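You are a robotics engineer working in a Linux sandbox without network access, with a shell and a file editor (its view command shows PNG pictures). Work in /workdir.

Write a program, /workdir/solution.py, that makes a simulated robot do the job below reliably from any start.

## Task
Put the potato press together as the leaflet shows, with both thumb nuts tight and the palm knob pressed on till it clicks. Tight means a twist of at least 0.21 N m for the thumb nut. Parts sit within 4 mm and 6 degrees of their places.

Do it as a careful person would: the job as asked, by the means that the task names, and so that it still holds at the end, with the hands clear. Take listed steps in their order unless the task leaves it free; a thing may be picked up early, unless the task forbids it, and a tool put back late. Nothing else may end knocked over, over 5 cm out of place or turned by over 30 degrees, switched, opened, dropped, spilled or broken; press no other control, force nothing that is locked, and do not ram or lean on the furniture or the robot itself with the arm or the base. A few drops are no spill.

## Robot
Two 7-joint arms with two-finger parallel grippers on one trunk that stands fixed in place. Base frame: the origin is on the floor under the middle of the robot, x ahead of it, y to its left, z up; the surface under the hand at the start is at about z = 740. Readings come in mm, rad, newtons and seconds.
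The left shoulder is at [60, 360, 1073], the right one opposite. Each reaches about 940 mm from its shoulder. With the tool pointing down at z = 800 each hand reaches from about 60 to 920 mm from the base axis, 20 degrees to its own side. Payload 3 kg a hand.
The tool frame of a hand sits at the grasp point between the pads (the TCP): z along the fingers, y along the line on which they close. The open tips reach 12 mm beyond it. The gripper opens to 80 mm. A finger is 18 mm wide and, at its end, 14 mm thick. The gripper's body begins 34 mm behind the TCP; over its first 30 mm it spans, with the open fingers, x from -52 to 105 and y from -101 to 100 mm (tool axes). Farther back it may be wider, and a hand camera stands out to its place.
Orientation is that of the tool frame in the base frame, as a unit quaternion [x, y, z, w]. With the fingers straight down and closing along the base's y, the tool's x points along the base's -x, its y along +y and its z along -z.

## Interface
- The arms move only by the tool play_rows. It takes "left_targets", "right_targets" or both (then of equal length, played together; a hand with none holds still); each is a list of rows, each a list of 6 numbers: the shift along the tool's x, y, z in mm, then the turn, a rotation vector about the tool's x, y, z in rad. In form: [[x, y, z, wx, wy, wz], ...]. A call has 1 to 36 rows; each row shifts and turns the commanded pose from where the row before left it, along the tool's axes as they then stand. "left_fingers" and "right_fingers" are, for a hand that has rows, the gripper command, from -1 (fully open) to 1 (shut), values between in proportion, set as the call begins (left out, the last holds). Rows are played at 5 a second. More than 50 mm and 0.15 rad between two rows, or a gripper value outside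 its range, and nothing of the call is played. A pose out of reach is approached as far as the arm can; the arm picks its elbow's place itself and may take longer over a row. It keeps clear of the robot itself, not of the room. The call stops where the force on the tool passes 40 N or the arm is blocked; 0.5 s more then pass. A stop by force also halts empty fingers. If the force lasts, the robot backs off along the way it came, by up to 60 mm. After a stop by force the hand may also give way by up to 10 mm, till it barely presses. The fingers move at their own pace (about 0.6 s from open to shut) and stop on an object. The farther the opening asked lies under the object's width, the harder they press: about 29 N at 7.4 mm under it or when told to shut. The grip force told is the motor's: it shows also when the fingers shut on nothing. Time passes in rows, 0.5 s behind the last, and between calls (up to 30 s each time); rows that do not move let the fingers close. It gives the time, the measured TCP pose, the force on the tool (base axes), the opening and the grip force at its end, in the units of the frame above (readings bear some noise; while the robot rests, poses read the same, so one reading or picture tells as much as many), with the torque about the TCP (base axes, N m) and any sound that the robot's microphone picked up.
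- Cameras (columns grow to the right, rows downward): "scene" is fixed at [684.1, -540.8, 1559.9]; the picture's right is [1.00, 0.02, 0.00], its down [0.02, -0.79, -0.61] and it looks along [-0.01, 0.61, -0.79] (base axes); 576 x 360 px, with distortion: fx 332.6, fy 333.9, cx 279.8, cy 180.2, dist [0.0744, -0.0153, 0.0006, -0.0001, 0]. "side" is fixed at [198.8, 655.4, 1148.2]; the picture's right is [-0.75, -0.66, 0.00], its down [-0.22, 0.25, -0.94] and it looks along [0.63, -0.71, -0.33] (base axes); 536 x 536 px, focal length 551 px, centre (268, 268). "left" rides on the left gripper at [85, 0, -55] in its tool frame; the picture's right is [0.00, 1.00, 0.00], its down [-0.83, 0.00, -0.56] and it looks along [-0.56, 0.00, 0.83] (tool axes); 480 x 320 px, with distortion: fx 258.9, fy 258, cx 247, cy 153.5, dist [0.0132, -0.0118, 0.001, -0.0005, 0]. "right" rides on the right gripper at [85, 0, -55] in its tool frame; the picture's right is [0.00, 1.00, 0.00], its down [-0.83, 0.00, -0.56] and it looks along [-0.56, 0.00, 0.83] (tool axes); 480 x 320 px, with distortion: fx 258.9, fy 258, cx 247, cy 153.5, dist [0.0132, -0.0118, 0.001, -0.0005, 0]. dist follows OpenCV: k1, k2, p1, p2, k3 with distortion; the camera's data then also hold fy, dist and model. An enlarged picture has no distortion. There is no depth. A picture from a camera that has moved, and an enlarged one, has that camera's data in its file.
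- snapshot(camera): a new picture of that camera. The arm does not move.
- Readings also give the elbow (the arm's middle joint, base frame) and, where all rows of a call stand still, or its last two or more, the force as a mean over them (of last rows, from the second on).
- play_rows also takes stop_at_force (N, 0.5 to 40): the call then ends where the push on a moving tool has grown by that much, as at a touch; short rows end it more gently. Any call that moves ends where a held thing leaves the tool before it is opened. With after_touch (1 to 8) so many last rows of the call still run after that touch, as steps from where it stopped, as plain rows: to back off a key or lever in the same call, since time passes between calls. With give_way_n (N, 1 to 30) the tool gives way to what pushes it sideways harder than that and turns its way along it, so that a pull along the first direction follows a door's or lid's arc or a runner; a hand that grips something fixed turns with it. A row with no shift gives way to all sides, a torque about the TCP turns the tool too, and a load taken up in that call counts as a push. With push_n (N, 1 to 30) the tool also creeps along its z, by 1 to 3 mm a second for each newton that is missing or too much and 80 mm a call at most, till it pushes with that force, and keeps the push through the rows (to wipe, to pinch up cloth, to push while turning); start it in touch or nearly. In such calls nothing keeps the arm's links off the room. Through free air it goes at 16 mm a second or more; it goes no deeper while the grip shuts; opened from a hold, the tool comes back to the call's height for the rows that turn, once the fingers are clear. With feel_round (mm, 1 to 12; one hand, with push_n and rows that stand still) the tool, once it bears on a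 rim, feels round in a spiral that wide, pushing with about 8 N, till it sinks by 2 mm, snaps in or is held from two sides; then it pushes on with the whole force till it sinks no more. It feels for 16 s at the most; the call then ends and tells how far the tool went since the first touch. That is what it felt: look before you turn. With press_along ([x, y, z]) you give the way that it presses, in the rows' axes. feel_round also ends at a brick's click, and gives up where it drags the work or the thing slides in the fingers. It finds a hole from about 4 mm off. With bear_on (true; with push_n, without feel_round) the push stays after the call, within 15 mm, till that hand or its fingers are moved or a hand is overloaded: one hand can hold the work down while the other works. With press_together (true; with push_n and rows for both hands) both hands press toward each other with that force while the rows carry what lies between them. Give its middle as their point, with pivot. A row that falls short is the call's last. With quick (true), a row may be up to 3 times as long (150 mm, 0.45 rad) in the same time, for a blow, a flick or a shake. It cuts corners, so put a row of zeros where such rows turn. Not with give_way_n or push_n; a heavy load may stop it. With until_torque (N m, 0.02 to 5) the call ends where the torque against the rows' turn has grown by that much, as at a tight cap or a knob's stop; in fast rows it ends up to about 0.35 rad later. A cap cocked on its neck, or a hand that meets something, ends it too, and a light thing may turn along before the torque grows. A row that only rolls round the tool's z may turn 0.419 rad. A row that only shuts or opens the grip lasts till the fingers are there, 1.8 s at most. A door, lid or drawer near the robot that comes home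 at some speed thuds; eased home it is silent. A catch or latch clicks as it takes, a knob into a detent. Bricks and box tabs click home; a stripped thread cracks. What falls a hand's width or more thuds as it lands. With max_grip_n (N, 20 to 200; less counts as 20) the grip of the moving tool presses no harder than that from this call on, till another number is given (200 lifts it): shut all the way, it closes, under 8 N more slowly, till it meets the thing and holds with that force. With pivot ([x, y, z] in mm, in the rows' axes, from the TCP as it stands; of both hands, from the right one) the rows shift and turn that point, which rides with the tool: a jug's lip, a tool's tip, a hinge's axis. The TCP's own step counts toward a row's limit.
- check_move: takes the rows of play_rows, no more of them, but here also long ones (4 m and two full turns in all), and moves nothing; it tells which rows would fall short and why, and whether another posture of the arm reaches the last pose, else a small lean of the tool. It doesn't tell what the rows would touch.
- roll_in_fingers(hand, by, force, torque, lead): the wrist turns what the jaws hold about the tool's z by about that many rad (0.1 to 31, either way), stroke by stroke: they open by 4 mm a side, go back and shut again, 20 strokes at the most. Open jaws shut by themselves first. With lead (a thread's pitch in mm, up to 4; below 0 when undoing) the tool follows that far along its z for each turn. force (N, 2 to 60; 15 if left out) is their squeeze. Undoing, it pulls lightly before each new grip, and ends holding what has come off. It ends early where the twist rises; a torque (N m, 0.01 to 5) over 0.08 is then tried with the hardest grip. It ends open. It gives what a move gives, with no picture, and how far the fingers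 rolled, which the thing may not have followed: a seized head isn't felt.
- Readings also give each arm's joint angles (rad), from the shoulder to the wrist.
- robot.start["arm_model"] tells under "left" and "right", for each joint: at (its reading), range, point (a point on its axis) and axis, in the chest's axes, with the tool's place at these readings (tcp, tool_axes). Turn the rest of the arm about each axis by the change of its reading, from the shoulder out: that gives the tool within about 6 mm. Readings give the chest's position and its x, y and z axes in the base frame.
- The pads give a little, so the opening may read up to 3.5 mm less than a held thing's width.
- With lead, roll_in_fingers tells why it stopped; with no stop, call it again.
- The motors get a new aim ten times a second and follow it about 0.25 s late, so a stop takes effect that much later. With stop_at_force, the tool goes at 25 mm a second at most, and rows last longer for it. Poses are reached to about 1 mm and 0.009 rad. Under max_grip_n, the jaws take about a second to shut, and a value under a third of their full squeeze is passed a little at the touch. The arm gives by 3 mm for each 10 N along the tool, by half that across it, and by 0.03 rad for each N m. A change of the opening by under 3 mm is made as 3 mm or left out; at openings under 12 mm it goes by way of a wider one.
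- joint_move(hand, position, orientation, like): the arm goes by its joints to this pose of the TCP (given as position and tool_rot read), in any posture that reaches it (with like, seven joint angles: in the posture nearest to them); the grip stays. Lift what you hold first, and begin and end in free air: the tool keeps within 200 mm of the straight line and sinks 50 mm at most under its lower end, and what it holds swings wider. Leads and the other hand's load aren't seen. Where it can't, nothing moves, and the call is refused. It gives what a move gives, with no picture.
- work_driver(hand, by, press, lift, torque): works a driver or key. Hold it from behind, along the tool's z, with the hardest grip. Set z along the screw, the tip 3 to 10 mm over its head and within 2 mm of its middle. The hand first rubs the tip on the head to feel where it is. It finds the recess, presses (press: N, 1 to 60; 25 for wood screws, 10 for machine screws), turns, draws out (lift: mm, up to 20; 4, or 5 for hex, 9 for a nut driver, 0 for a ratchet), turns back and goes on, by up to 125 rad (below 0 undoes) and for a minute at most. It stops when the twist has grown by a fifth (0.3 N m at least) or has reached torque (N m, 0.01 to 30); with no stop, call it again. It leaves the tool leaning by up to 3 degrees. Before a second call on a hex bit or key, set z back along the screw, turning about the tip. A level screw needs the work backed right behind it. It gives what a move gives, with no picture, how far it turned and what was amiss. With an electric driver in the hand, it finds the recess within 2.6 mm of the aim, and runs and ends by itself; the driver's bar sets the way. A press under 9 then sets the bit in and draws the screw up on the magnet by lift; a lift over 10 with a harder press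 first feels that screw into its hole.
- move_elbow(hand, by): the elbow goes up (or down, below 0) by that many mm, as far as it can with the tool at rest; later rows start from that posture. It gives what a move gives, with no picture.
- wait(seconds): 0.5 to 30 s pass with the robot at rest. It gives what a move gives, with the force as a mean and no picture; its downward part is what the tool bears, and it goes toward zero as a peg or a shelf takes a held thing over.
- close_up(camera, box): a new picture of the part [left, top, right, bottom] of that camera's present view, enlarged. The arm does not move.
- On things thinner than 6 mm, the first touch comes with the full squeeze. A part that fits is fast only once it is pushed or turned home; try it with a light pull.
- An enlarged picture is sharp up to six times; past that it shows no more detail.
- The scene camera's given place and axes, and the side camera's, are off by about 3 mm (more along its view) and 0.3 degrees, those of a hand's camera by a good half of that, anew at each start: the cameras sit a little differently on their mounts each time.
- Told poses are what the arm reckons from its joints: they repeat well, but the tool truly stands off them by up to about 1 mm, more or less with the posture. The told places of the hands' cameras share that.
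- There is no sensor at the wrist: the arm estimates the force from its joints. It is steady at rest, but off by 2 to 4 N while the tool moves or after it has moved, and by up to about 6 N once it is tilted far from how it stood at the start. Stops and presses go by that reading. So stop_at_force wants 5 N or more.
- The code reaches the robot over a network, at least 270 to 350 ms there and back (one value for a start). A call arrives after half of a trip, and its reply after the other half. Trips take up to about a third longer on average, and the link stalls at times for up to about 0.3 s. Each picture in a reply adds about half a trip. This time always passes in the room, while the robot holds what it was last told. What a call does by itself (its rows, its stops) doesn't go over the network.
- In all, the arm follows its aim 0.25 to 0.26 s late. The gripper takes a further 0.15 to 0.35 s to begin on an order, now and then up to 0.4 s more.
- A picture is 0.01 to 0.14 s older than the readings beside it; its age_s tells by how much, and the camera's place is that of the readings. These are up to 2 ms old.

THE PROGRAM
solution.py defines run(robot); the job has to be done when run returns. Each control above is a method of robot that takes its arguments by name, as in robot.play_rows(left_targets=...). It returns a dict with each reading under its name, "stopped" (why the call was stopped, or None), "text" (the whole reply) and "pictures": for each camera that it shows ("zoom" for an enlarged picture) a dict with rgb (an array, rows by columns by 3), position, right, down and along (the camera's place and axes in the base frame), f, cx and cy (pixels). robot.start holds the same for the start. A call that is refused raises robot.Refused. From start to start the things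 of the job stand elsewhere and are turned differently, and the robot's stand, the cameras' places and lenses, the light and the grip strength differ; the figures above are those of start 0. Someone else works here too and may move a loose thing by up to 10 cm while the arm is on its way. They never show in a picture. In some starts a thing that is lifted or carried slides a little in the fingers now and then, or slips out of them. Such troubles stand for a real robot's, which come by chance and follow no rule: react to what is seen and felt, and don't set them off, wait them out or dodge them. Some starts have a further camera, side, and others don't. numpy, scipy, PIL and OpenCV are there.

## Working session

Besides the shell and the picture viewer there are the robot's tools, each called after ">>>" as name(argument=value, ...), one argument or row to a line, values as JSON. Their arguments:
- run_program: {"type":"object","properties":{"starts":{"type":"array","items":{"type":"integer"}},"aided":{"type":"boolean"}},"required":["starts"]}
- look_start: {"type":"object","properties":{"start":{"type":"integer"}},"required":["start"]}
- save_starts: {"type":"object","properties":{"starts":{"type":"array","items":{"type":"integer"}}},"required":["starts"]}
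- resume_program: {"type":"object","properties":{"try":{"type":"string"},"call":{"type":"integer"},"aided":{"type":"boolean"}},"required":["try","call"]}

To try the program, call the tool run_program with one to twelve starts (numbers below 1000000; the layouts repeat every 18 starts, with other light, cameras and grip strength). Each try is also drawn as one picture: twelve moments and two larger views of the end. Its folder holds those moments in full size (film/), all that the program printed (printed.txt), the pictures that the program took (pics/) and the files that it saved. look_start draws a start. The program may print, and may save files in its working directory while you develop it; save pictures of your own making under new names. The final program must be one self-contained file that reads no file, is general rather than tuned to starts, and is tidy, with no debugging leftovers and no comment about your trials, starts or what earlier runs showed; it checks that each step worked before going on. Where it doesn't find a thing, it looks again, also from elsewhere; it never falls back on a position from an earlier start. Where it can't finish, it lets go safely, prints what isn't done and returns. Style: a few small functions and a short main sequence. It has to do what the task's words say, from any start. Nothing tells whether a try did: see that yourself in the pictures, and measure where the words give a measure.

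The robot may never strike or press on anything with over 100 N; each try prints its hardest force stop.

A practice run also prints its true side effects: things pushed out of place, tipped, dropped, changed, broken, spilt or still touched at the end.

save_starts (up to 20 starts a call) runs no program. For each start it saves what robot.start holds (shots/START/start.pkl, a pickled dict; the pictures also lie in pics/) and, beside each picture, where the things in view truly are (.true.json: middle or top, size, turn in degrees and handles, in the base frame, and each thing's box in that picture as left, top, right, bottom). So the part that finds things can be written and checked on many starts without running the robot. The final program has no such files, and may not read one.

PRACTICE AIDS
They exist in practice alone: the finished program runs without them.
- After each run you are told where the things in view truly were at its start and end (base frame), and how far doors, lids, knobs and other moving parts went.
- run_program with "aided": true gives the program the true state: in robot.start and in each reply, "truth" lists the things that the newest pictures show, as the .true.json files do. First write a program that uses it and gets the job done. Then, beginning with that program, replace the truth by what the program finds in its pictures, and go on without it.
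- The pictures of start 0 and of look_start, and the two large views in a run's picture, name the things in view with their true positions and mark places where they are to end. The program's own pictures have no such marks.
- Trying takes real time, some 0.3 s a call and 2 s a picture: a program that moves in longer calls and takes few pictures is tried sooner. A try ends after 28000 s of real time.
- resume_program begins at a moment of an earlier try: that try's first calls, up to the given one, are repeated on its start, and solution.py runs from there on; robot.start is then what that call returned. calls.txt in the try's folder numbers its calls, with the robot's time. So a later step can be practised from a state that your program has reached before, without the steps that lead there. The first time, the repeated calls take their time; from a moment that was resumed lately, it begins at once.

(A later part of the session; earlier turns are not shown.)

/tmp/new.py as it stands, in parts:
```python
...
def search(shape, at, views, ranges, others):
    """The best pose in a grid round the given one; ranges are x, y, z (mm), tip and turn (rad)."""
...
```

```bash
cd /workdir; sed -n 520,960p solution.py
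```

```text
        missing = wanted.count(shape) > sum(t.shape is shape for t in found)
        if missing and score > least and thing.clear_of(known + found):
            found.append(thing)
    return found


def hunt(shape, places, views, known, backdrop):
    """Yields the poses at which the pictures may show a fallen part, the doubtful ones last.

    Each of the places is a spot round which to look, and the part's tilt. Edges that the backdrop
    shows too speak against a pose.
    """
    bare, doubtful = [view.without(known) for view in views], []
    for spot, tilt in places:
        near, rest = [view for view in bare if view.shows(spot[None, :3, 3])[0]], lying(shape, tilt)
        if near:
            at = spot @ pose(-apply(rest, (0, 0, shape.grip)) * (1, 1, 0)) @ rest
            at = search(shape, at, near, (40, 40, 0, 0, np.pi), ())
            at, score = locate(shape, at, views, (4, 4, 0, 0, 0.1), PROPPED, known)
            thing = Thing(shape, up(6) @ at)    # lifted off what it may lean on
            open_to_view = any(view.shows(thing.points.mean(0)[None], known)[0] for view in near)
            if score > shape.plain - 0.15 and open_to_view and thing.clear_of(known):
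                score -= 0.6 * support(shape, at, backdrop)
                if score > shape.plain + 0.05:
                    yield at
                else:
                    doubtful.append((score, at))
    yield from (at for _, at in sorted(doubtful, key=lambda entry: -entry[0]))


# ---------------------------------------------------------------- moving

DOWN = lean(180)    # fingers straight down, the camera on the robot's side
STILL = [0.0] * 6
SAFE = TABLE + 213  # all but the leaflet lies well below this
HIGH = TABLE + 320  # the hands swing and meet this high
EASY = [0, -0.4, 0, 2.5, 0, 1, 0]   # the elbow up and every joint well inside its range


class Setback(Exception):
    """A step did not work out."""


class Arm:
    def __init__(self, robot, side):
        self.robot, self.side, self.sign = robot, side, 1 if side == "left" else -1
        self.shoulder = np.array(robot.start["arm_model"][side]["point"][0]) + robot.start["chest position"]
        self.reply = robot.start
        self.aim = self.tool
        self.wide = robot.start["pictures"][side]
        self.mount = inv(self.tool) @ camera_pose(self.wide)
        self.lens, self.calibrated = np.eye(4), False
        self.home = pose((430, 420 * self.sign, HIGH)) @ DOWN
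        self.in_vain = []   # the poses at which it has failed to take a part

    def read(self, name):
        return self.reply[f"{self.side}_{name}"]

    @property
    def tool(self):
        return pose(self.read("position"), Rotation.from_quat(self.read("tool_rot")).as_rotvec())

    @property
    def opening(self):
        return self.read("gripper_width")

    def holds(self, width):
        return abs(self.opening - width + 1.5) < 3.5

    def twist(self, tool):
        """The tool's heading in degrees, unwrapped so that the last joint stays in its range."""
        out = tool[:3, 3] - self.shoulder
        bearing = np.degrees(np.arctan2(out[1], out[0]))
        return bearing + self.sign * ((self.sign * (heading(tool) - bearing) + 225) % 360 - 225)

    def strain(self, tool):
        """A small number for an easy posture, infinity for one out of reach."""
        flange = tool[:3, 3] - 207 * tool[:3, 2] - self.shoulder
        along = flange @ tool[:3, 2]
        stretch = np.hypot(along, norm(flange - along * tool[:3, 2]) - 88)
        roll = self.sign * (self.twist(tool) - np.degrees(np.arctan2(flange[1], flange[0])))
        failures = sum(norm((tool - other) * (60, 60, 60, 1)) < 30 for other in self.in_vain)
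        if stretch > 712 or abs(roll + 45) > 60 + slope(tool) / 2 or failures > 1:
            return np.inf
        return abs(roll + 20) / 60 + max(0, stretch - 670) / 12 + 6 * failures

    def line(self, start, goal, stride=48):
        """Poses along a straight line, one for each row; it begins and ends gently."""
        swing = self.twist(goal) - self.twist(start) if norm(turn_of(inv(start) @ goal)) > 0.2 else 0
        rest = turn_of(inv(spin(swing) @ start) @ goal)
        shift = goal[:3, 3] - start[:3, 3]
        count = int(np.ceil(1.5 * max(norm(shift) / stride, (abs(np.radians(swing)) + norm(rest)) / 0.145, 0.1)))
        way = []
        for share in np.arange(1, count + 1) / count:
            share = share * share * (3 - 2 * share)
            way.append(spin(swing * share) @ start @ pose(turn=rest * share))
            way[-1][:3, 3] = start[:3, 3] + shift * share
        return way

    def play(self, rows, opening=None, **options):
        if opening is not None:
            options[f"{self.side}_fingers"] = float(np.clip(1 - opening / 40, -1, 1))
        self.reply = self.robot.play_rows(**{f"{self.side}_targets": rows}, **options)
        return self.reply["stopped"]

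    def follow(self, way, rest=1, **options):
        """Goes through the poses, one a row; tells whether it got to the last without a stop."""
        steps = [inv(a) @ b for a, b in zip((self.aim, *way), way)]
        rows = [[*step[:3, 3].tolist(), *turn_of(step).tolist()] for step in steps] + [STILL] * rest
        stopped = any(self.play(rows[first:first + 36], **options) for first in range(0, len(rows), 36))
        miss = inv(way[-1]) @ self.tool
        arrived = not stopped and norm(miss[:3, 3]) < 4 and norm(turn_of(miss)) < 0.04
        self.aim = way[-1] @ pose(0.4 * miss[:3, 3], 0.3 * turn_of(miss)) if arrived else self.tool
        return arrived

    def move(self, *goals, **options):
        way = [tool for a, b in zip((self.aim, *goals), goals) for tool in (*self.line(a, b), b)]
        return self.follow(way[:-1], **options)

    def stopped(self):
        return Setback(f"the {self.side} arm was stopped: {self.reply['stopped'] or 'out of reach'}")

    def go(self, *goals, **options):
        if not self.move(*goals, **options) and (self.reply["stopped"] or not self.move(goals[-1], **options)):
            raise self.stopped()

    def hover(self, goal):
        """Goes to a pose and takes out what it misses sideways."""
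        for _ in range(4):
            self.go(goal, rest=2)
            if norm(self.tool[:2, 3] - goal[:2, 3]) < 0.35:
                break

    def carry(self, goal, room, ceiling):
        """Goes to the goal, rising as far as the things on the way ask; room tells the space round a pose."""
        way = [self.aim] + self.line(self.aim, at_height(goal, self.aim[2, 3]), 30)
        needs = maximum_filter([next(z + 10 for z in np.arange(ceiling - 10, TABLE - 20, -10)
                                     if room(at_height(tool, z)) < 15) for tool in way], 3)
        needs = np.minimum(np.maximum.accumulate(needs), np.maximum.accumulate(needs[::-1])[::-1])
        needs[[0, -1]] = np.maximum(needs[[0, -1]], (self.aim[2, 3], goal[2, 3]))
        rows = np.arange(len(way))
        way = [at_height(tool, (needs - 30 * np.abs(rows - row)).max()) for row, tool in zip(rows, way)]
        if not self.follow(self.line(self.aim, way[0], 30) + way[1:]) and self.reply["stopped"]:
            raise self.stopped()
        self.go(goal, rest=2)

    def swing(self, goal, tries=3):
        """Goes to a pose in free air by the joints; a way there is not always found at once."""
        try:
            self.reply = self.robot.joint_move(hand=self.side, position=goal[:3, 3].tolist(), like=EASY,
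                                               orientation=Rotation.from_matrix(goal[:3, :3]).as_quat().tolist())
        except self.robot.Refused:
            if tries == 1:
                raise
            return self.swing(goal, tries - 1)
        self.aim = self.tool
        if self.reply["stopped"]:
            raise self.stopped()

    def roll(self, angle, stride=0.4, **options):
        """Turns the tool about its own z; tells why it stopped, if it did."""
        count = int(abs(angle) / stride) + 1
        stopped = self.play([[0, 0, 0, 0, 0, float(angle / count)]] * count + [STILL], **options)
        self.aim = self.tool
        return stopped

    def rise(self, height=SAFE + 12):
        if self.aim[2, 3] < height - 1:
            self.move(at_height(self.aim, height))

    def park(self):
        self.rise(SAFE + 57)
        self.swing(self.home)

    def overlook(self, target, turn=0, height=235):
        """A pose within reach from which the camera looks down on the target."""
        out = target[:2] - self.shoulder[:2]
        facing = pose((*target[:2], TABLE), (0, 0, np.arctan2(out[1], out[0])))
        poses = [facing @ pose((-back, 0, height)) @ spin(turn) @ DOWN for back in range(60, 300, 10)]
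        return next((tool for tool in poses if self.strain(tool) < np.inf), poses[-1])

    def approach(self, tool, opening):
        """Takes the empty hand over everything to a pose."""
        hand = skin(hand_solids(80))
        height = max(tool[2, 3], *(SAFE - (hand @ end[2, :3]).min() for end in (self.aim, tool)))
        self.go(at_height(self.aim, max(height, self.aim[2, 3])), at_height(tool, height), tool,
                rest=3, opening=opening)

    def look_from(self, tool, points=None):
        self.approach(tool, 80)
        return self.look(points)

    def press(self, force, **options):
        """Pushes straight down with this force."""
        self.play([STILL] * 15, push_n=force, press_along=(-self.tool[2, :3]).tolist(), **options)
        self.aim = self.tool

    def fingers(self, opening):
        """Sets the jaws, and once more if they were stopped, as by rubber that gives at the first touch."""
        if self.play([STILL] * 4, opening):
            self.play([STILL] * 4, opening)

    def look(self, points=None):
        """A new picture; given points, it is enlarged to show just them."""
        if points is None:
            picture = self.robot.snapshot(camera=self.side)["pictures"][self.side]
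        else:
            size = np.array(self.wide["rgb"].shape[1::-1])
            pixels = np.clip(View(self.wide, self.tool @ self.mount @ self.lens, None, 0).pixels(points), 0, size)
            half = size / 2 * np.clip(((np.ptp(pixels, axis=0) + 24) / size).max(), 1 / 5, 0.97)
            middle = np.clip((pixels.min(0) + pixels.max(0)) / 2, half, size - half)
            box = np.r_[middle - half, middle + half].round().astype(int).tolist()
            picture = self.robot.close_up(camera=self.side, box=box)["pictures"]["zoom"]
        camera = camera_pose(picture)
        return View(picture, camera @ self.lens, camera @ inv(self.mount), self.opening)


def tip_height(tool, opening):
    """How far the lowest corner of the finger tips is over the table."""
    return tool[2, 3] + 12 * tool[2, 2] - np.abs(tool[2, :2]) @ (9, opening / 2 + 14) - TABLE


def clearance(tool, opening, points):
    """The least distance between the hand and the points, or between its body and the table."""
    local = apply(inv(tool), points)
    local = local[np.abs(local).max(1) < 170]
    least = 30.0
    for index, s in enumerate(hand_solids(opening)):
        middle, half = np.array([s.x, s.y, (s.z0 + s.z1) / 2]), np.array([s.rx, s.ry, (s.z1 - s.z0) / 2])
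        least = norm(np.maximum(np.abs(local - middle) - half, 0), axis=1).min(initial=least)
        if index >= 6:
            least = min(least, apply(tool, middle)[2] - np.abs(tool[2, :3]) @ half - TABLE)
    return least


# ---------------------------------------------------------------- planning

@dataclass(frozen=True)
class Step:
    """Where a part goes on the base: x along it, then heights of the part's foot."""
    shape: Shape
    x: float
    seat: float
    entry: float        # where it begins to go on
    let_go: float
    push: bool = False  # a tight fit
    leans: tuple = (-36, 36)    # how far the hand may lean; below 0 its camera dips and sees less of the base


STEPS = (*(Step(SLEEVE, x, 16, 170, 100) for x in POSTS),
         Step(CUP, 0, 10, 16, 10),
         Step(CRADLE, 0, 58, 170, 58, leans=(-18, 36)),
         Step(DISC, 0, 61, 74, 73),
         Step(TUBE, 0, 63, 70, 63),
         Step(PLUNGER, 0, 63, 123, 63, push=True),
         Step(BRIDGE, 0, 146, 178, 146, leans=(-12, 36)),
         *(Step(NUT, x, 158, 170, 166, leans=(0, 0)) for x in POSTS),
         Step(RING, 0, 158, 178, 167),
         Step(KNOB, 0, 167, 178, 166, push=True, leans=(-18, 18)))
POST_TOPS = [Solid(135, 180, 10, x=x) for x in POSTS]
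TIGHT = 0.26    # N m, with a margin


@dataclass
class Plan:
    """How a hand takes a part from one pose to another; hold is the tool's pose in the part's frame."""
    cost: float
    arm: Arm = None
    hold: np.ndarray = None
    start: np.ndarray = None
    goal: np.ndarray = None
    bias: np.ndarray = None     # what the picture of the held part gets wrong


def hold_by_top(shape, turn, tilt=0):
    height = shape.grip + 8.5 + (0 if shape is DISC else min(abs(tilt) / 7, 3))
    return up(height) @ spin(turn) @ lean(180 + tilt) @ up(-3.5)


def top_holds(shape, least, most):
    """Ways to hold an upright part, with the hand leaning between these angles."""
    return [hold_by_top(shape, turn, tilt) for tilt, turn in product(range(least, most + 1, 6), shape.grip_turns)]


def foot_holds(shape, at, tilts=range(-24, 7, 6)):
    """Ways to hold a tipped part that leave its top free for the other hand."""
    foot, palm = up(shape.foot) @ spin(shape.grip_turns[0]), hand_solids(80)[6]
    holds = [foot @ lean(180 - slope(landing(shape, at)) + tilt) @ up(-6) for tilt in tilts]
    return [hold for hold in holds if depth_in(palm, apply(inv(hold), skin(shape.solids))).max() < -2]


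def any_holds(shape, at):
    """Ways to hold a part, however it lies, only to move it."""
    if slope(at) < 45:
        return top_holds(shape, -48, 48)
    by_ends = pose((0, 0, shape.height / 2), (np.pi / 2, 0, 0)) @ up(-6)
    return foot_holds(shape, at, range(-48, 49, 12)) + [by_ends] * int(on_side(at) and shape.height < 66)


def pressing_holds(tilt):
    """Ways to set the lowest edge of the shut finger tips on a spot."""
    tools = [lean(tilt) @ spin(turn) @ DOWN for turn in range(0, 360 if tilt else 1, 30)]
    return [tool @ pose((*np.clip(40 * tool[2, :2], -8, 8), -12)) for tool in tools]


def span(shape, hold):
    """How wide the part is between the pads."""
    return shape.height if abs(hold[2, 1]) > 0.9 else shape.width


def gap(shape, hold):
    return min(80, span(shape, hold) + 14)


def poised(thing, tool):
    """The tool's pose with the finger tips just over the part."""
    return at_height(tool, thing.points[:, 2].max() + 22)


def ceiling(hold):
    """The height of the tool at which a part held so is clear of the press."""
    return TABLE + 200 + max(hold[2, 3], 20)


def best_spin(arm, shape, at, hold, points, above=0):
    """The easiest way to take a part from this pose or bring it there: its cost and the part's pose."""
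    points, opening = points[norm(points[:, :2] - at[:2, 3], axis=1) < 260], gap(shape, hold)
    best = (np.inf, None)
    for turn in shape.spins:
        tool = up(above) @ at @ turn @ hold
        if slope(tool) > 127 and (abs(tool[2, 1]) < 0.2 or shape is SPOT) and tip_height(tool, opening) > -4:
            cost = max(arm.strain(tool), arm.strain(at_height(tool, ceiling(hold)))) + (180 - slope(tool)) / 16
            room = clearance(tool, opening, points) if cost < best[0] else 0
            if room > 2.5 and cost + 40 / room < best[0]:
                best = cost + 40 / room, at @ turn
    return best


def make_plan(arms, shape, holds, start, goal, points):
    """The cheapest plan; without a goal, the part goes back to where it came from."""
    plans = [Plan(np.inf)]
    for arm, hold in product(arms, holds):
        there, first = best_spin(arm, shape, start, hold, points)
        if there < np.inf:
            here, last = (0, first) if goal is None else best_spin(arm, shape, goal, hold, points, 4)
            plans.append(Plan(there + here, arm, hold, first, last))
    return min(plans, key=lambda plan: plan.cost)


def free_spots(shape, rest, points):
    """Places on the table between the arms for a part that rests so, the roomiest first."""
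    tree, spots = cKDTree(points[:, :2]), []
    for x, y in product(range(540, 701, 20), range(-200, 241, 20)):
        spot = pose((x, y, TABLE)) @ spin(0 if on_side(rest) else 90) @ rest
        room = tree.query(apply(spot, skin(shape.solids))[:, :2])[0].min()
        if room > 12:
            spots.append((min(room, 60) - abs(y) / 8, spot))
    return [spot for _, spot in sorted(spots, key=lambda s: -s[0])[:25]]


def ways_out(thing, points):
    """The shifts along the table that take a part best into the open; one on its side goes along its axis."""
    tree, body = cKDTree(points[:, :2]), thing.points[:, :2]

    def cost(way):
        room = sum(min(tree.query(body + share * way[:2])[0].min(), 60) for share in (0.3, 0.6, 1))
        return norm(body.mean(0) + way[:2] - (620, 0)) + 9 * max(0, 510 - body[:, 0].min() - way[0]) - room

    axis = np.degrees(np.arctan2(thing.pose[1, 2], thing.pose[0, 2]))
    turns = axis + np.array([-25, 0, 25, 155, 180, 205]) if on_side(thing.pose) else range(0, 360, 30)
    return sorted((apply(spin(turn), (60, 0, 0)) for turn in turns), key=cost)[:3]


def with_shadow(points):
    """The points, and more in the room beneath them."""
    above = points[points[:, 2] > TABLE + 45] - (0, 0, TABLE)
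    return np.concatenate([points, *(above * (1, 1, share) + (0, 0, TABLE) for share in (0.25, 0.5, 0.75))])


# ---------------------------------------------------------------- what stands where

class Bench:
    """The two arms, and what their cameras have found on the table."""

    def __init__(self, robot):
        self.arms = [Arm(robot, "right"), Arm(robot, "left")]
        self.base = None
        self.fitted = []
        self.loose = []     # all else that has been found
        self.backdrop = []  # the first pictures of the table, without the things of the job

    def others(self, *things):
        return [t for t in (self.base, *self.fitted, *self.loose) if t not in things]

    def obstacles(self, *things):
        return with_shadow(np.concatenate([t.points for t in self.others(*things)]))

    def missing(self):
        shapes = [LEAFLET] + [step.shape for step in STEPS]
        for thing in self.fitted + self.loose:
            if thing.shape is not REST:
                shapes.remove(thing.shape)
        return shapes

    def place(self, step, height):
        return self.base.pose @ pose((step.x, 0, height))

    def take_turn(self, arm):
        """Sends the other arm out of the way, and lets this one unwind if its elbow has swung out."""
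        for each in self.arms:
            if (abs(each.read("joint angles")[2]) > 0.5 or slope(each.aim) < 120 if each is arm
                    else norm(each.aim[:3, 3] - each.home[:3, 3]) > 20):
                each.park()

    def set_base(self, at):
        self.base.pose = at
        for thing in self.fitted:
            thing.pose = at @ thing.seat

    def find_base(self, views):
        if self.base and support(BASE, self.base.pose, views, self.fitted) > 0.45:
            return
        found = find([BASE], views, [], 0.35)
        if not found:
            raise Setback("the base is not to be seen")
        self.base = self.base or found[0]
        self.set_base(min((found[0].pose @ turn for turn in BASE.spins), key=lambda at: norm(at - self.base.pose)))

    def calibrate(self, arm, views):
        """Finds how the hand's camera sits on its mount, from pictures of the base."""
        views += [arm.look_from(arm.overlook(self.base.pose[:3, 3], turn)) for turn in (-80, 0, 80)]
        at = locate(BASE, self.base.pose, views[-3:], (5, 5, 0, 0, 0.02), ON_TABLE)[0]
        at, lens = fit(BASE, at, views, ON_TABLE, lens=True, reaches=(8, 6, 4, 3, 2, 2, 1.5))
        arm.lens, arm.calibrated = arm.lens @ lens, True
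        self.set_base(at)

    def survey(self, turn):
        """Looks the table over with both hands and forgets what has gone; the first time, it notes what is there."""
        views = []
        for arm in self.arms:
            self.take_turn(arm)
```

```bash
cd /workdir; sed -n 960,1400p solution.py
```

```text
            self.take_turn(arm)
            own = [arm.look_from(pose((x, y * arm.sign, TABLE + 270)) @ spin(turn) @ DOWN)
                   for x, y in ((540, 360), (720, 360), (720, 120), (540, 120))]
            if not arm.calibrated:
                self.find_base(own)
                self.calibrate(arm, own)
            views += own
        self.find_base(views)
        self.loose = [t for t in self.loose if t.shape in (REST, LEAFLET)
                      or support(t.shape, t.pose, views, self.others(t)) > t.shape.plain - 0.15]
        if not self.backdrop:
            for faint, least in (((DISC, RING, PLUNGER), 0.6), ((), 0.4)):
                self.note(find([shape for shape in self.missing() if shape not in faint], views, self.others(), least))
            self.backdrop = [view.without(self.others()) for view in views]
        return views

    def note(self, things):
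        self.loose += things + [Thing(REST, up(-REST.face) @ t.pose) for t in things
                                if t.shape is DISC and abs(t.pose[2, 3] - TABLE - REST.face) < 2]

    def close_views(self, points, arm=None):
        """Yields a growing list of enlarged pictures of the points, each from another side."""
        arm = arm or self.arms[int(points[:, 1].mean() > 0)]
        self.take_turn(arm)
        views = []
        for turn in (0, 70, -70):
            views.append(arm.look_from(arm.overlook(points.mean(0), turn), np.r_[points - 8, points + 8]))
            yield views

    def examine(self, shape, at):
        """Looks closely at where a part seems to lie, and notes it, the right way round, if it is there."""
        *_, views = self.close_views(Thing(shape, at).points)
        ways, others = [at, end_over_end(shape, at)] if on_side(at) or 180 in shape.falls else [at], self.others()
        finds = [locate(shape, way, views, (6, 6, 0, 0, 0.1), PROPPED, others, reaches=(10, 7, 4, 3, 2, 1.5))[0]
                 for way in ways]
        at = max(finds, key=lambda at: evidence(shape, at, views, others))
        if not propped(shape, at):
            at = fit(shape, settled(shape, at), views, ON_TABLE, others)[0]
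        found = support(shape, at, views, others) - 0.35 * support(shape, at, self.backdrop) > shape.plain
        if found:
            self.note([Thing(shape, at)])
        return found

    def look_on_base(self, step):
        """Notes the step's part if it is somewhere on the way into its place."""
        ends = [Thing(step.shape, self.place(step, height)).points for height in (step.seat, step.entry)]
        *_, views = self.close_views(np.concatenate(ends))
        at, score = locate(step.shape, self.place(step, (step.seat + step.entry) / 2), views,
                           (1.5, 1.5, (step.entry - step.seat) / 2 + 4, 0, 0), (1, 1, 3, 0.01, 0.01, 0.01),
                           self.others())
        if score > step.shape.plain - 0.08:
            self.loose.append(Thing(step.shape, at, inv(self.base.pose) @ at))

    def look_for(self, shape, views, near):
        """Looks for a part that has been moved or has fallen, beginning near where it last was."""
        spots = [pose((x, y, TABLE)) for x, y in product(range(520, 961, 80), range(-400, 401, 80))]
        spots += [self.base.pose @ pose((x, y, BASE.face)) for x, y in product((-60, 0, 60), (-25, 25))]
        spots.sort(key=lambda spot: norm(spot[:2, 3] - near[:2]))
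        flat = (0, *shape.falls)
        steepest = 40 if shape is DISC else max(60, *flat) + 45     # edge on, the disc fits any straight line
        leaning = [tilt for tilt in (90, 18, 40, 65, 115, 140, 162) if tilt <= steepest and tilt not in flat]
        rounds = (product(spots[:24], flat), product(spots[:12], leaning),
                  product(spots[24:], flat), product(spots[12:36], leaning))
        hunts = (islice(hunt(shape, places, views, self.others(), self.backdrop), 4) for places in rounds)
        finds = (t.pose for t in find([shape], views, self.others(), shape.plain - 0.1))
        any(self.examine(shape, at) for at in chain(finds, *hunts))

    def look_at_base(self, arm, step):
        """Measures the base anew with the camera that measured the load."""
        areas = [top for top in POST_TOPS if top.x == step.x or not step.shape.round] or [Solid(15, 170, 75, 30)]
        views = [arm.look()] + [arm.look(apply(self.base.pose, skin([area]))) for area in areas]
        at, score = locate(BASE, self.base.pose, views, (2, 2, 0, 0, 0), (1.5, 1.5, 0.5, 0.002, 0.002, 0.01),
                           self.others(self.base))
        if score < 0.3:
            raise Setback("the base is not where it was")
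        self.set_base(at)

    def seated(self, thing, step, arm):
        """Whether the pictures show the part in its place."""
        thing.pose = self.place(step, step.seat)
        for views in self.close_views(thing.points, arm):
            at, score = locate(thing.shape, thing.pose, views, (1.5, 1.5, 8, 0, 0), (1, 1, 3, 0.03, 0.03, 0.01),
                               self.others(thing))
            off = inv(thing.pose) @ at
            if score > thing.shape.plain - 0.1 and np.abs(off[:3, 3]).max() < 3.2 and slope(off) < 4:
                return True
        return False


# ---------------------------------------------------------------- the job

class Job(Bench):
    def __init__(self, robot):
        super().__init__(robot)
        self.robot = robot
        self.thing = None   # the part being worked on
        self.load = None    # its plan, while it hangs in a hand
        self.clicked = False

    def plan(self, start, step):
        shape = step.shape
        return make_plan(self.arms, shape, top_holds(shape, *step.leans), start, self.place(step, step.let_go),
                         self.obstacles(self.thing))

    def pick(self, plan):
        thing, arm = self.thing, plan.arm
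        if not arm:
            raise Setback(f"no hand can take the {thing.shape.name}")
        shape, others = thing.shape, self.others(thing)
        self.take_turn(arm)
        arm.in_vain.append(plan.start @ plan.hold)
        view = arm.look_from(poised(thing, plan.start @ plan.hold), np.r_[thing.points - 6, thing.points + 6])
        at, score = locate(shape, plan.start, [view], (9, 9, 0, 0, 0.05), ON_TABLE, others)
        if score < shape.plain - 0.15:
            raise Setback(f"the {shape.name} is not where it was")
        thing.pose = plan.start = at
        tool, opening = at @ plan.hold, gap(shape, plan.hold)
        arm.go(poised(thing, tool), opening=opening, rest=2)
        arm.move(up(max(0, -0.5 - tip_height(tool, opening))) @ tool, stop_at_force=8)
        if arm.tool[2, 3] > tool[2, 3] + 5:
            raise Setback(f"the fingers met something over the {shape.name}")
        arm.fingers(max(0, shape.width - shape.squeeze))
        self.study_grip(plan)
        arm.in_vain.pop()

    def study_grip(self, plan):
        """Measures how the part sits in the fingers while it still stands level."""
        shape, grip = self.thing.shape, inv(plan.arm.tool) @ plan.start
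        grip[1, 3] -= apply(grip, (0, 0, shape.height / 2))[1]
        plan.hold = inv(grip)
        view = self.show_load(plan)
        at, score = locate(shape, view.tool @ grip, [view], (2, 2, 0, 0, 0), (2, 2, 0.2, 1e-4, 1e-4, 0.02))
        plan.hold = inv(at) @ view.tool
        plan.bias = inv(measure_load(shape, at, view)[0]) @ at
        if score < 0.25:
            raise Setback(f"the {shape.name} is badly gripped")

    def show_load(self, plan):
        thing = self.thing
        thing.pose = plan.arm.tool @ inv(plan.hold)
        if not plan.arm.holds(span(thing.shape, plan.hold)):
            raise Setback(f"the {thing.shape.name} is not in the hand")
        return plan.arm.look(np.r_[thing.points - 3, thing.points + 3])

    def look_at_load(self, plan):
        """Checks that the part is in the hand, and measures how it has moved there since it was gripped."""
        thing, view = self.thing, self.show_load(plan)
        expected = view.tool @ inv(plan.hold)
        at, score = measure_load(thing.shape, expected, view)
        thing.pose = at @ plan.bias
        if score < 0.25:
            raise Setback(f"the {thing.shape.name} has shifted in the hand")
        plan.hold = inv(thing.pose) @ view.tool

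    def carry(self, plan, goal):
        arm, shape, points = plan.arm, self.thing.shape, self.obstacles(self.thing)
        tree, body = cKDTree(points), apply(inv(plan.hold), skin(shape.solids))

        def room(tool):
            load = apply(tool, body)
            nearest = tree.query(load, distance_upper_bound=20)[0].min()
            return min(clearance(tool, arm.opening, points), nearest, load[:, 2].min() - TABLE - 10)

        self.load = plan
        if slope(arm.aim) < 120:
            arm.swing(pose((540, 160 * arm.sign, HIGH)) @ DOWN)
        arm.carry(goal, room, ceiling(plan.hold))

    def put_down(self, plan, at):
        self.carry(plan, up(20) @ at @ plan.hold)
        plan.arm.move(up(-3) @ at @ plan.hold, stop_at_force=6)
        plan.arm.fingers(gap(self.thing.shape, plan.hold))
        self.thing.pose, self.load = at, None
        plan.arm.rise()

    def drag(self):
        """Draws the part into the open with the shut finger tips on it; from behind, they topple a bar on edge."""
        thing, body, points = self.thing, self.thing.points, self.obstacles(self.thing)
        middle = apply(thing.pose, (0, 0, thing.shape.height / 2))[:2]
        aside = norm(body[:, :2] - middle, axis=1)
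        top = np.r_[middle, body[aside < aside.min() + 8, 2].max()]
        backs = (0.45, 0) if on_side(thing.pose) and not thing.shape.round else (0,)
        for back, way, tilt in product(backs, ways_out(thing, points), (0, 16, 32, 48)):
            swept = np.concatenate([points - share * way for share in (0, 0.5, 1)])
            plan = make_plan(self.arms, SPOT, pressing_holds(tilt), pose(top - back * way), None, swept)
            if plan.arm:
                arm, tool = plan.arm, plan.start @ plan.hold
                self.take_turn(arm)
                arm.approach(up(15) @ tool, 0)
                arm.move(up(-min(5 if back else 30, tip_height(tool, 0) - 5)) @ tool, stop_at_force=6)
                start = up(-2.5 if arm.tool[2, 3] > tool[2, 3] - 6 else 2) @ arm.tool
                arm.move(start, pose(way) @ start, stop_at_force=25)
                return arm.rise()

    def shift(self, suits, *keep_out):
        """Moves the part, resting as it does, to a free spot that suits."""
        thing, shape, points = self.thing, self.thing.shape, self.obstacles(self.thing)
        spots = free_spots(shape, landing(shape, thing.pose), np.concatenate([points, *keep_out]))
        plans = (make_plan(self.arms, shape, any_holds(shape, thing.pose), thing.pose, spot, points)
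                 for spot in spots if suits(spot))
        plan = next((plan for plan in plans if plan.arm), Plan(np.inf))
        if not plan.arm:
            self.drag()
        self.pick(plan)
        self.put_down(plan, plan.goal)

    def bring_out(self, suits):
        """Shifts the part, and before it those other parts that are in the hand's way."""
        thing, holds = self.thing, any_holds(self.thing.shape, self.thing.pose)
        movable = sorted((t for t in self.loose if t is not thing and t.shape not in (LEAFLET, REST, DISC)),
                         key=lambda t: norm(t.pose[:2, 3] - thing.pose[:2, 3]))
        for count in range(len(movable) + 1):
            plan = make_plan(self.arms, thing.shape, holds, thing.pose, None, self.obstacles(thing, *movable[:count]))
            if plan.arm:
                tool = plan.start @ plan.hold
                for self.thing in movable[:count]:
                    if clearance(tool, gap(thing.shape, plan.hold), with_shadow(self.thing.points)) < 4:
                        self.shift(lambda _: True, apply(tool, skin(hand_solids(80))))
                break
        self.thing = thing
        self.shift(suits)

    def foot_plan(self, at):
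        shape = self.thing.shape
        starts = [at, end_over_end(shape, at)] if shape in (SLEEVE, TUBE) else [at]
        return min((make_plan(self.arms, shape, foot_holds(shape, at), start, None, self.obstacles(self.thing))
                    for start in starts), key=lambda plan: plan.cost)

    def hand_over(self, plan):
        """Passes the part from the hand at its foot to the other one; returns that hand's plan."""
        shape, giver, taker = self.thing.shape, plan.arm, self.arms[plan.arm.sign < 0]
        hold = hold_by_top(shape, shape.grip_turns[0] + (180 if on_side(plan.start) else 10 + 90 * giver.sign))
        self.load = plan
        giver.go(at_height(giver.aim, ceiling(plan.hold)))
        meeting = pose((580, 0, HIGH)) @ spin(-90 * giver.sign) @ lean(90) @ spin(-shape.grip_turns[0])
        giver.swing(meeting @ plan.hold)
        self.look_at_load(plan)
        tool = self.thing.pose @ hold
        taker.swing(tool @ up(shape.grip - shape.height - 40))
        taker.move(tool @ up(shape.grip - shape.height - 10), opening=gap(shape, hold), rest=2)
        if taker.move(tool, stop_at_force=8):
            taker.fingers(0)
        if taker.holds(shape.width):
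            self.load = Plan(0, taker, hold)
        empty = taker if self.load is plan else giver
        empty.fingers(gap(shape, hold))
        empty.go(empty.aim @ up(-70))
        empty.park()
        if empty is taker:
            raise Setback(f"the {taker.side} hand did not get the {shape.name}")
        return self.load

    def turn_over(self):
        """Rights the tipped part: one hand lifts it by its foot, the other takes its top and stands it up."""
        thing, shape = self.thing, self.thing.shape
        if not self.foot_plan(thing.pose).arm:
            self.bring_out(lambda at: self.foot_plan(at).arm)
        plan, points = self.foot_plan(thing.pose), self.obstacles(thing)
        self.pick(plan)
        plan = self.hand_over(plan)
        places = (best_spin(plan.arm, shape, spot, plan.hold, points)[1] for spot in free_spots(shape, up(0), points))
        plan.start = next((at for at in places if at is not None), None)
        if plan.start is None:
            raise Setback(f"there is no room for the {shape.name}")
        self.put_down(plan, plan.start)
        self.loose.remove(thing)
        if not self.examine(shape, thing.pose) or slope(self.loose[-1].pose) > 45:
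            raise Setback(f"the {shape.name} did not stay upright")
        self.thing = self.loose[-1]

    def tool_for(self, plan, step, height):
        """The tool's pose with the held part over its place, the foot at this height."""
        turn = heading(plan.goal) - heading(self.base.pose)
        return self.place(step, height) @ spin(turn if step.shape.round else 180 * round(turn / 180)) @ plan.hold

    def vantage(self, plan, over):
        """A pose near the given one from which the camera sees the posts past a long part in the hand."""
        arm, tops = plan.arm, apply(self.base.pose, skin(POST_TOPS))

        def merit(tool):
            others = [*self.fitted, Thing(self.thing.shape, tool @ inv(plan.hold))]
            seen = View(arm.wide, tool @ arm.mount, tool, arm.opening).shows(tops, others).mean()
            return seen - norm(tool - over) / 400 - arm.strain(tool) / 20

        return max((pose((x, y, 0)) @ over for x, y in product(range(0, -61, -20), range(-60, 61, 20))), key=merit)

    def line_up(self, plan, step):
        """Brings the held part to just over its place, by pictures of both."""
        height = max(step.entry + 25, 190 - plan.hold[2, 3])
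        over = self.tool_for(plan, step, height)
        self.carry(plan, over if step.shape.round else self.vantage(plan, over))
        self.look_at_load(plan)
        self.look_at_base(plan.arm, step)
        plan.arm.go(self.tool_for(plan, step, height))
        plan.arm.hover(self.tool_for(plan, step, step.entry + 4))

    def lower(self, plan, step, feel):
        """Lowers the part into its place; tells whether it went in. A tight fit that has begun counts as in."""
        arm, deep = plan.arm, self.tool_for(plan, step, step.let_go + 3)[2, 3]
        goal = self.tool_for(plan, step, step.let_go - (30 if step.push else 1.5))
        for force in (28, 34) if step.push else (8, 14):
            if arm.tool[2, 3] > goal[2, 3]:
                arm.move(goal, stop_at_force=force)
            if arm.reply.get("heard") if step.shape is KNOB else arm.tool[2, 3] < deep:
                break
        else:
            if step.push:
                deep = max(deep, self.tool_for(plan, step, step.entry - 12)[2, 3])
            if feel and arm.tool[2, 3] > deep:
                arm.press(15, feel_round=4)
        self.clicked |= step.shape is KNOB and bool(arm.reply.get("heard"))
        return self.clicked or arm.tool[2, 3] < deep

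    def wrench(self, plan, seat, back):
        """Turns the nut on by one stroke with the hardest grip; tells whether the twist was that of a tight nut."""
        arm = plan.arm
        arm.roll(arm.sign * arm.read("joint angles")[6] - back, opening=gap(NUT, plan.hold))
        arm.go(pose(seat - arm.aim[:3, 3]) @ arm.aim)
        arm.fingers(0)
        if not arm.holds(NUT.width):
            raise Setback("the thumb nut is not in the hand")
        tight = arm.roll(1.2, 0.1, until_torque=TIGHT)
        if tight:
            arm.roll(0.65, 0.1)     # the stop springs back a little
        return tight

    def tighten(self, plan, step):
        """Screws the nut down until three strokes in a row find it tight, as the twist reads unsteadily."""
        arm, seat = plan.arm, self.tool_for(plan, step, step.seat)[:3, 3]
        for _ in range(7):
            arm.reply = self.robot.roll_in_fingers(hand=arm.side, by=25, force=15, torque=TIGHT, lead=1.25)
            down = arm.reply["stopped"] or arm.tool[2, 3] < seat[2] + 1
            if down and all(self.wrench(plan, seat, back) for back in (0.9, 1.05, 1.2)):
                return
        raise Setback("the thumb nut does not get tight")

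    def mount(self, plan, step):
        """Takes the part and puts it on; one that is on already is only pressed or turned home."""
        self.pick(plan)
        for attempt in range(3):
            if attempt or self.thing.seat is None:
                self.line_up(plan, step)
            if self.lower(plan, step, attempt > 0):
                break
        else:
            raise Setback(f"the {step.shape.name} does not go on")
        self.thing.pose, self.load = self.place(step, step.seat), None
        if step.shape is NUT:
            self.tighten(plan, step)
        plan.arm.fingers(min(80, step.shape.width + 10))
        plan.arm.rise()

    def choose(self, step):
        """Decides which part to work on, and how; first come those that are half on or tipped."""
        options = []
        for self.thing in [t for t in self.loose if t.shape is step.shape]:
            if self.thing.seat is not None:
                return make_plan(self.arms, step.shape, top_holds(step.shape, *step.leans), self.thing.pose, None,
                                 self.obstacles(self.thing))
            if slope(self.thing.pose) > 45:
                self.turn_over()
            options.append((self.plan(self.thing.pose, step), self.thing))
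        if not options:
            raise Setback(f"the {step.shape.name} is not to be seen")
        plan, self.thing = min(options, key=lambda option: option[0].cost)
        if not plan.arm or propped(step.shape, self.thing.pose):
            self.bring_out(lambda at: self.plan(at, step).arm)
            plan = self.plan(self.thing.pose, step)
        return plan

    def fit_part(self, step):
        plan, thing = self.choose(step), self.thing
        if thing.seat is None or thing.seat[2, 3] > step.seat + 2.5 or step.push or step.shape is NUT:
            self.mount(plan, step)
        if step.shape is KNOB and not self.clicked:
            raise Setback("the palm knob has not clicked")
        if not self.seated(thing, step, plan.arm):
            raise Setback(f"the {step.shape.name} is not in its place")
        thing.seat = pose((step.x, 0, step.seat))
        self.loose.remove(thing)
        self.fitted.append(thing)
        self.thing = None

    def let_go(self):
        """Puts back a part that still hangs in a hand, opens both hands and lifts them clear."""
        plan, troubles = self.load, (Setback, self.robot.Refused)
        held = plan and plan.arm.holds(span(self.thing.shape, plan.hold))
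        if plan:
            self.thing.pose = plan.arm.tool @ inv(plan.hold)
        if held and plan.start is not None:
            with suppress(*troubles):
                self.put_down(plan, plan.start)
        for arm in self.arms:
            with suppress(*troubles):
                if held and self.load and arm is plan.arm:
                    arm.move(at_height(arm.aim, TABLE), stop_at_force=6)
                arm.aim = arm.tool
                arm.fingers(arm.opening + 14)
                arm.rise()
        self.load = None

    def look_again(self, step, turn):
        """Forgets the part that gave trouble, and finds it anew, along with any that it has knocked."""
        lost = self.thing or Thing(step.shape, pose((700, 0, TABLE)))
        self.loose = [t for t in self.loose if t is not lost]
        views = self.survey(turn)
        if lost.shape is step.shape and norm((lost.pose - self.place(step, 0))[:2, 3]) < 50:
            self.look_on_base(step)
        for shape in self.missing():
            if shape is not LEAFLET:
                self.look_for(shape, views, lost.pose[:3, 3])

    def do(self, step):
        """Fits the step's part, with new looks and tries after setbacks; tells whether it is on."""
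        for attempt, turn in enumerate((0, *(0, 35, -35) * 3)):
            try:
                if attempt:
                    self.look_again(step, turn)
                elif not self.base:
                    self.survey(turn)
                self.fit_part(step)
                return True
            except (Setback, self.robot.Refused) as trouble:
                print(trouble)
                self.let_go()
        return False


def run(robot):
    job = Job(robot)
    for step in STEPS:
        if not job.do(step):
            break
    with suppress(Setback, robot.Refused):
        job.take_turn(None)
    left = [step.shape.name for step in STEPS[len(job.fitted):]]
    print(f"Not fitted: {', '.join(left)}." if left else "The potato press is put together.")
```

```bash
cd /workdir; python3 - <<'E'
import glob,re,collections
S=collections.defaultdict(list)
for f in sorted(glob.glob('runs/0[23][0-9]_*/printed.txt')+glob.glob('runs/040_*/printed.txt')):
    run=f.split('/')[1]
    if int(run[:3])<26: continue
    cur=None
    for l in open(f):
        if l.startswith('   check'):
            S[cur].append((l.strip()[:110],run))
        m=re.search(r'(spacer sleeve|mash cup|hopper cradle|ricing disc|hopper tube|press plunger|bridge bar|thumb nut|buffer ring|palm knob)',l)
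        if m and l.startswith(('==','--','##','STEP','step')): cur=m.group(1)
print({k:len(v) for k,v in S.items()})
E
sed -n 1,30p runs/031_*/printed.txt | head -50; cat dev/sum2.sh; ls runs | tail -40
```

```text
{None: 404}
spacer sleeve -70 time 0 call 0
lens right [-1.93  0.5  -1.08] [ 1.7  0.9 -6.8] [756.68  71.04 740.  ] 93.89 0.78
lens left [ 1.41  0.84 -4.45] [-1.   0.5  1.8] [756.82  72.57 740.  ] 93.96 0.8
survey leaflet [839.  76.] 0.95 bar [551.  88.] 0.93 knob [ 547. -231.] 0.90 sleeve [591. -55.] 0.89 sleeve [545. 305.] 0.89 nut [ 693. -105.] 0.86 nut [ 694. -194.] 0.83 cradle [637.  79.] 0.80 tube [847. 361.] 0.77 cup [730. 267.] 0.75 disc [689. 398.] 0.85 ring [ 772. -247.] 0.77 plunger [597. 393.] 0.64 rest [689. 398.] 0.00
   pick left [591.1 -54.4 783.6] -55.0 tilt -12.0 cost 6.4
   seen [0.14 0.36 0.  ] 0.83 [ 0.5  0.7  0.2  1.9 -0.1  0.4 -0.2]
   grip 21.1 33.2 [ 0.29 -0.08 -0.07] 0.69 bias [ 0.4 -0.1  0.2] [-0.2 -3.5 -0. ]
   held [ 0.01 -0.07 -0.01] [-0.1 -0.   0. ] 0.83 21.1 #5
   base [756.28  72.57 740.25] 94.06 0.11 0.74
   down [-70.   -0.1  98.1] [1.3, 1.8, 1.7] {'time': 137.1}
   let go {'time': 138.9}
   check [-0.8 -1.8 -2.6] 0.8 0.9 #7
spacer sleeve 70 time 144.1 call 50
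   pick left [544.8 304.6 782. ] 10.0 tilt -0.0 cost 6.0
   seen [ 0.73 -0.2   0.  ] 0.83 [ 0.2  0.4 -0.1  2.4  0.1  0.4  0.2]
   grip 21.1 32.6 [ 0.03 -0.16  0.12] 0.79 bias [-0.4 -0.1  0.8] [-0.3 -1.  -0. ]
   held [-0.29  0.03  0.53] [-0.1 -0.4 -0. ] 0.85 21.1 #11
   base [756.56  72.72 740.21] 93.93 0.12 0.79
   down [69.7 -0.5 98.4] [1.7, 0.5, 1.1] {'time': 174.8}
   let go {'time': 176.8}
   check [-0.2 -1.  -2.1] 0.4 0.89 #13
mash cup 0 time 181.6 call 68
   pick left [729.9 267.  774. ] -20.0 tilt -0.0 cost 6.0
   seen [ 0.05 -0.48 -0.  ] 0.87 [ 0.1  0.8  0.   1.7 -0.   0.7 -0.2]
   grip 59.0 33.0 [-0.22 -0.2   0.01] 0.75 bias [ 0.  -0.1 -0. ] [-0.1 -0.  -0. ]
   held [-0.04  0.06  0.01] [ 0.  0. -0.] 0.66 59.0 #17
   base [756.61  72.83 740.32] 94.01 0.15 0.78
   down [-0.4 -0.3  9.7] [1.1, 1.5, 3.6] {'time': 214.3}
   let go {'time': 216.1}
   check [ 0.4 -0.3 -0.2] 0.1 0.92 #19
#!/bin/sh
for d in /workdir/runs/$1_*; do echo "== $(basename $d)"; grep -v '^ *$' $d/printed.txt | awk '/^[a-z]+ [a-z]+ -?[0-9]+ time/ {step=$2 " " $3; next} /INJECTED|drag|^the |^no |^there|^[A-Za-z]*Error|!! truth|aside|taken|Not fitted|is put together|on base|straightened/ { if (step!="") {print " [" step "]"; step=""}; sub(/^ +/,""); sub(/the (left|right) arm was stopped: /,""); if ($0!="injected") print "    " substr($0,1,120) }' | head -${N:-45}; done
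031_start94
032_start112
032_start88
032_start89
032_start90
032_start91
032_start92
032_start93
032_start95
032_start96
032_start97
033_start112
034_start94
035_start94
036_start100
036_start101
036_start102
036_start103
036_start104
036_start105
036_start106
036_start130
036_start98
036_start99
037_start101
038_start101
039_start19
039_start20
039_start21
039_start23
039_start24
039_start25
039_start26
039_start35
040_start19
040_start20
040_start25
040_start26
040_start28
040_start34
```

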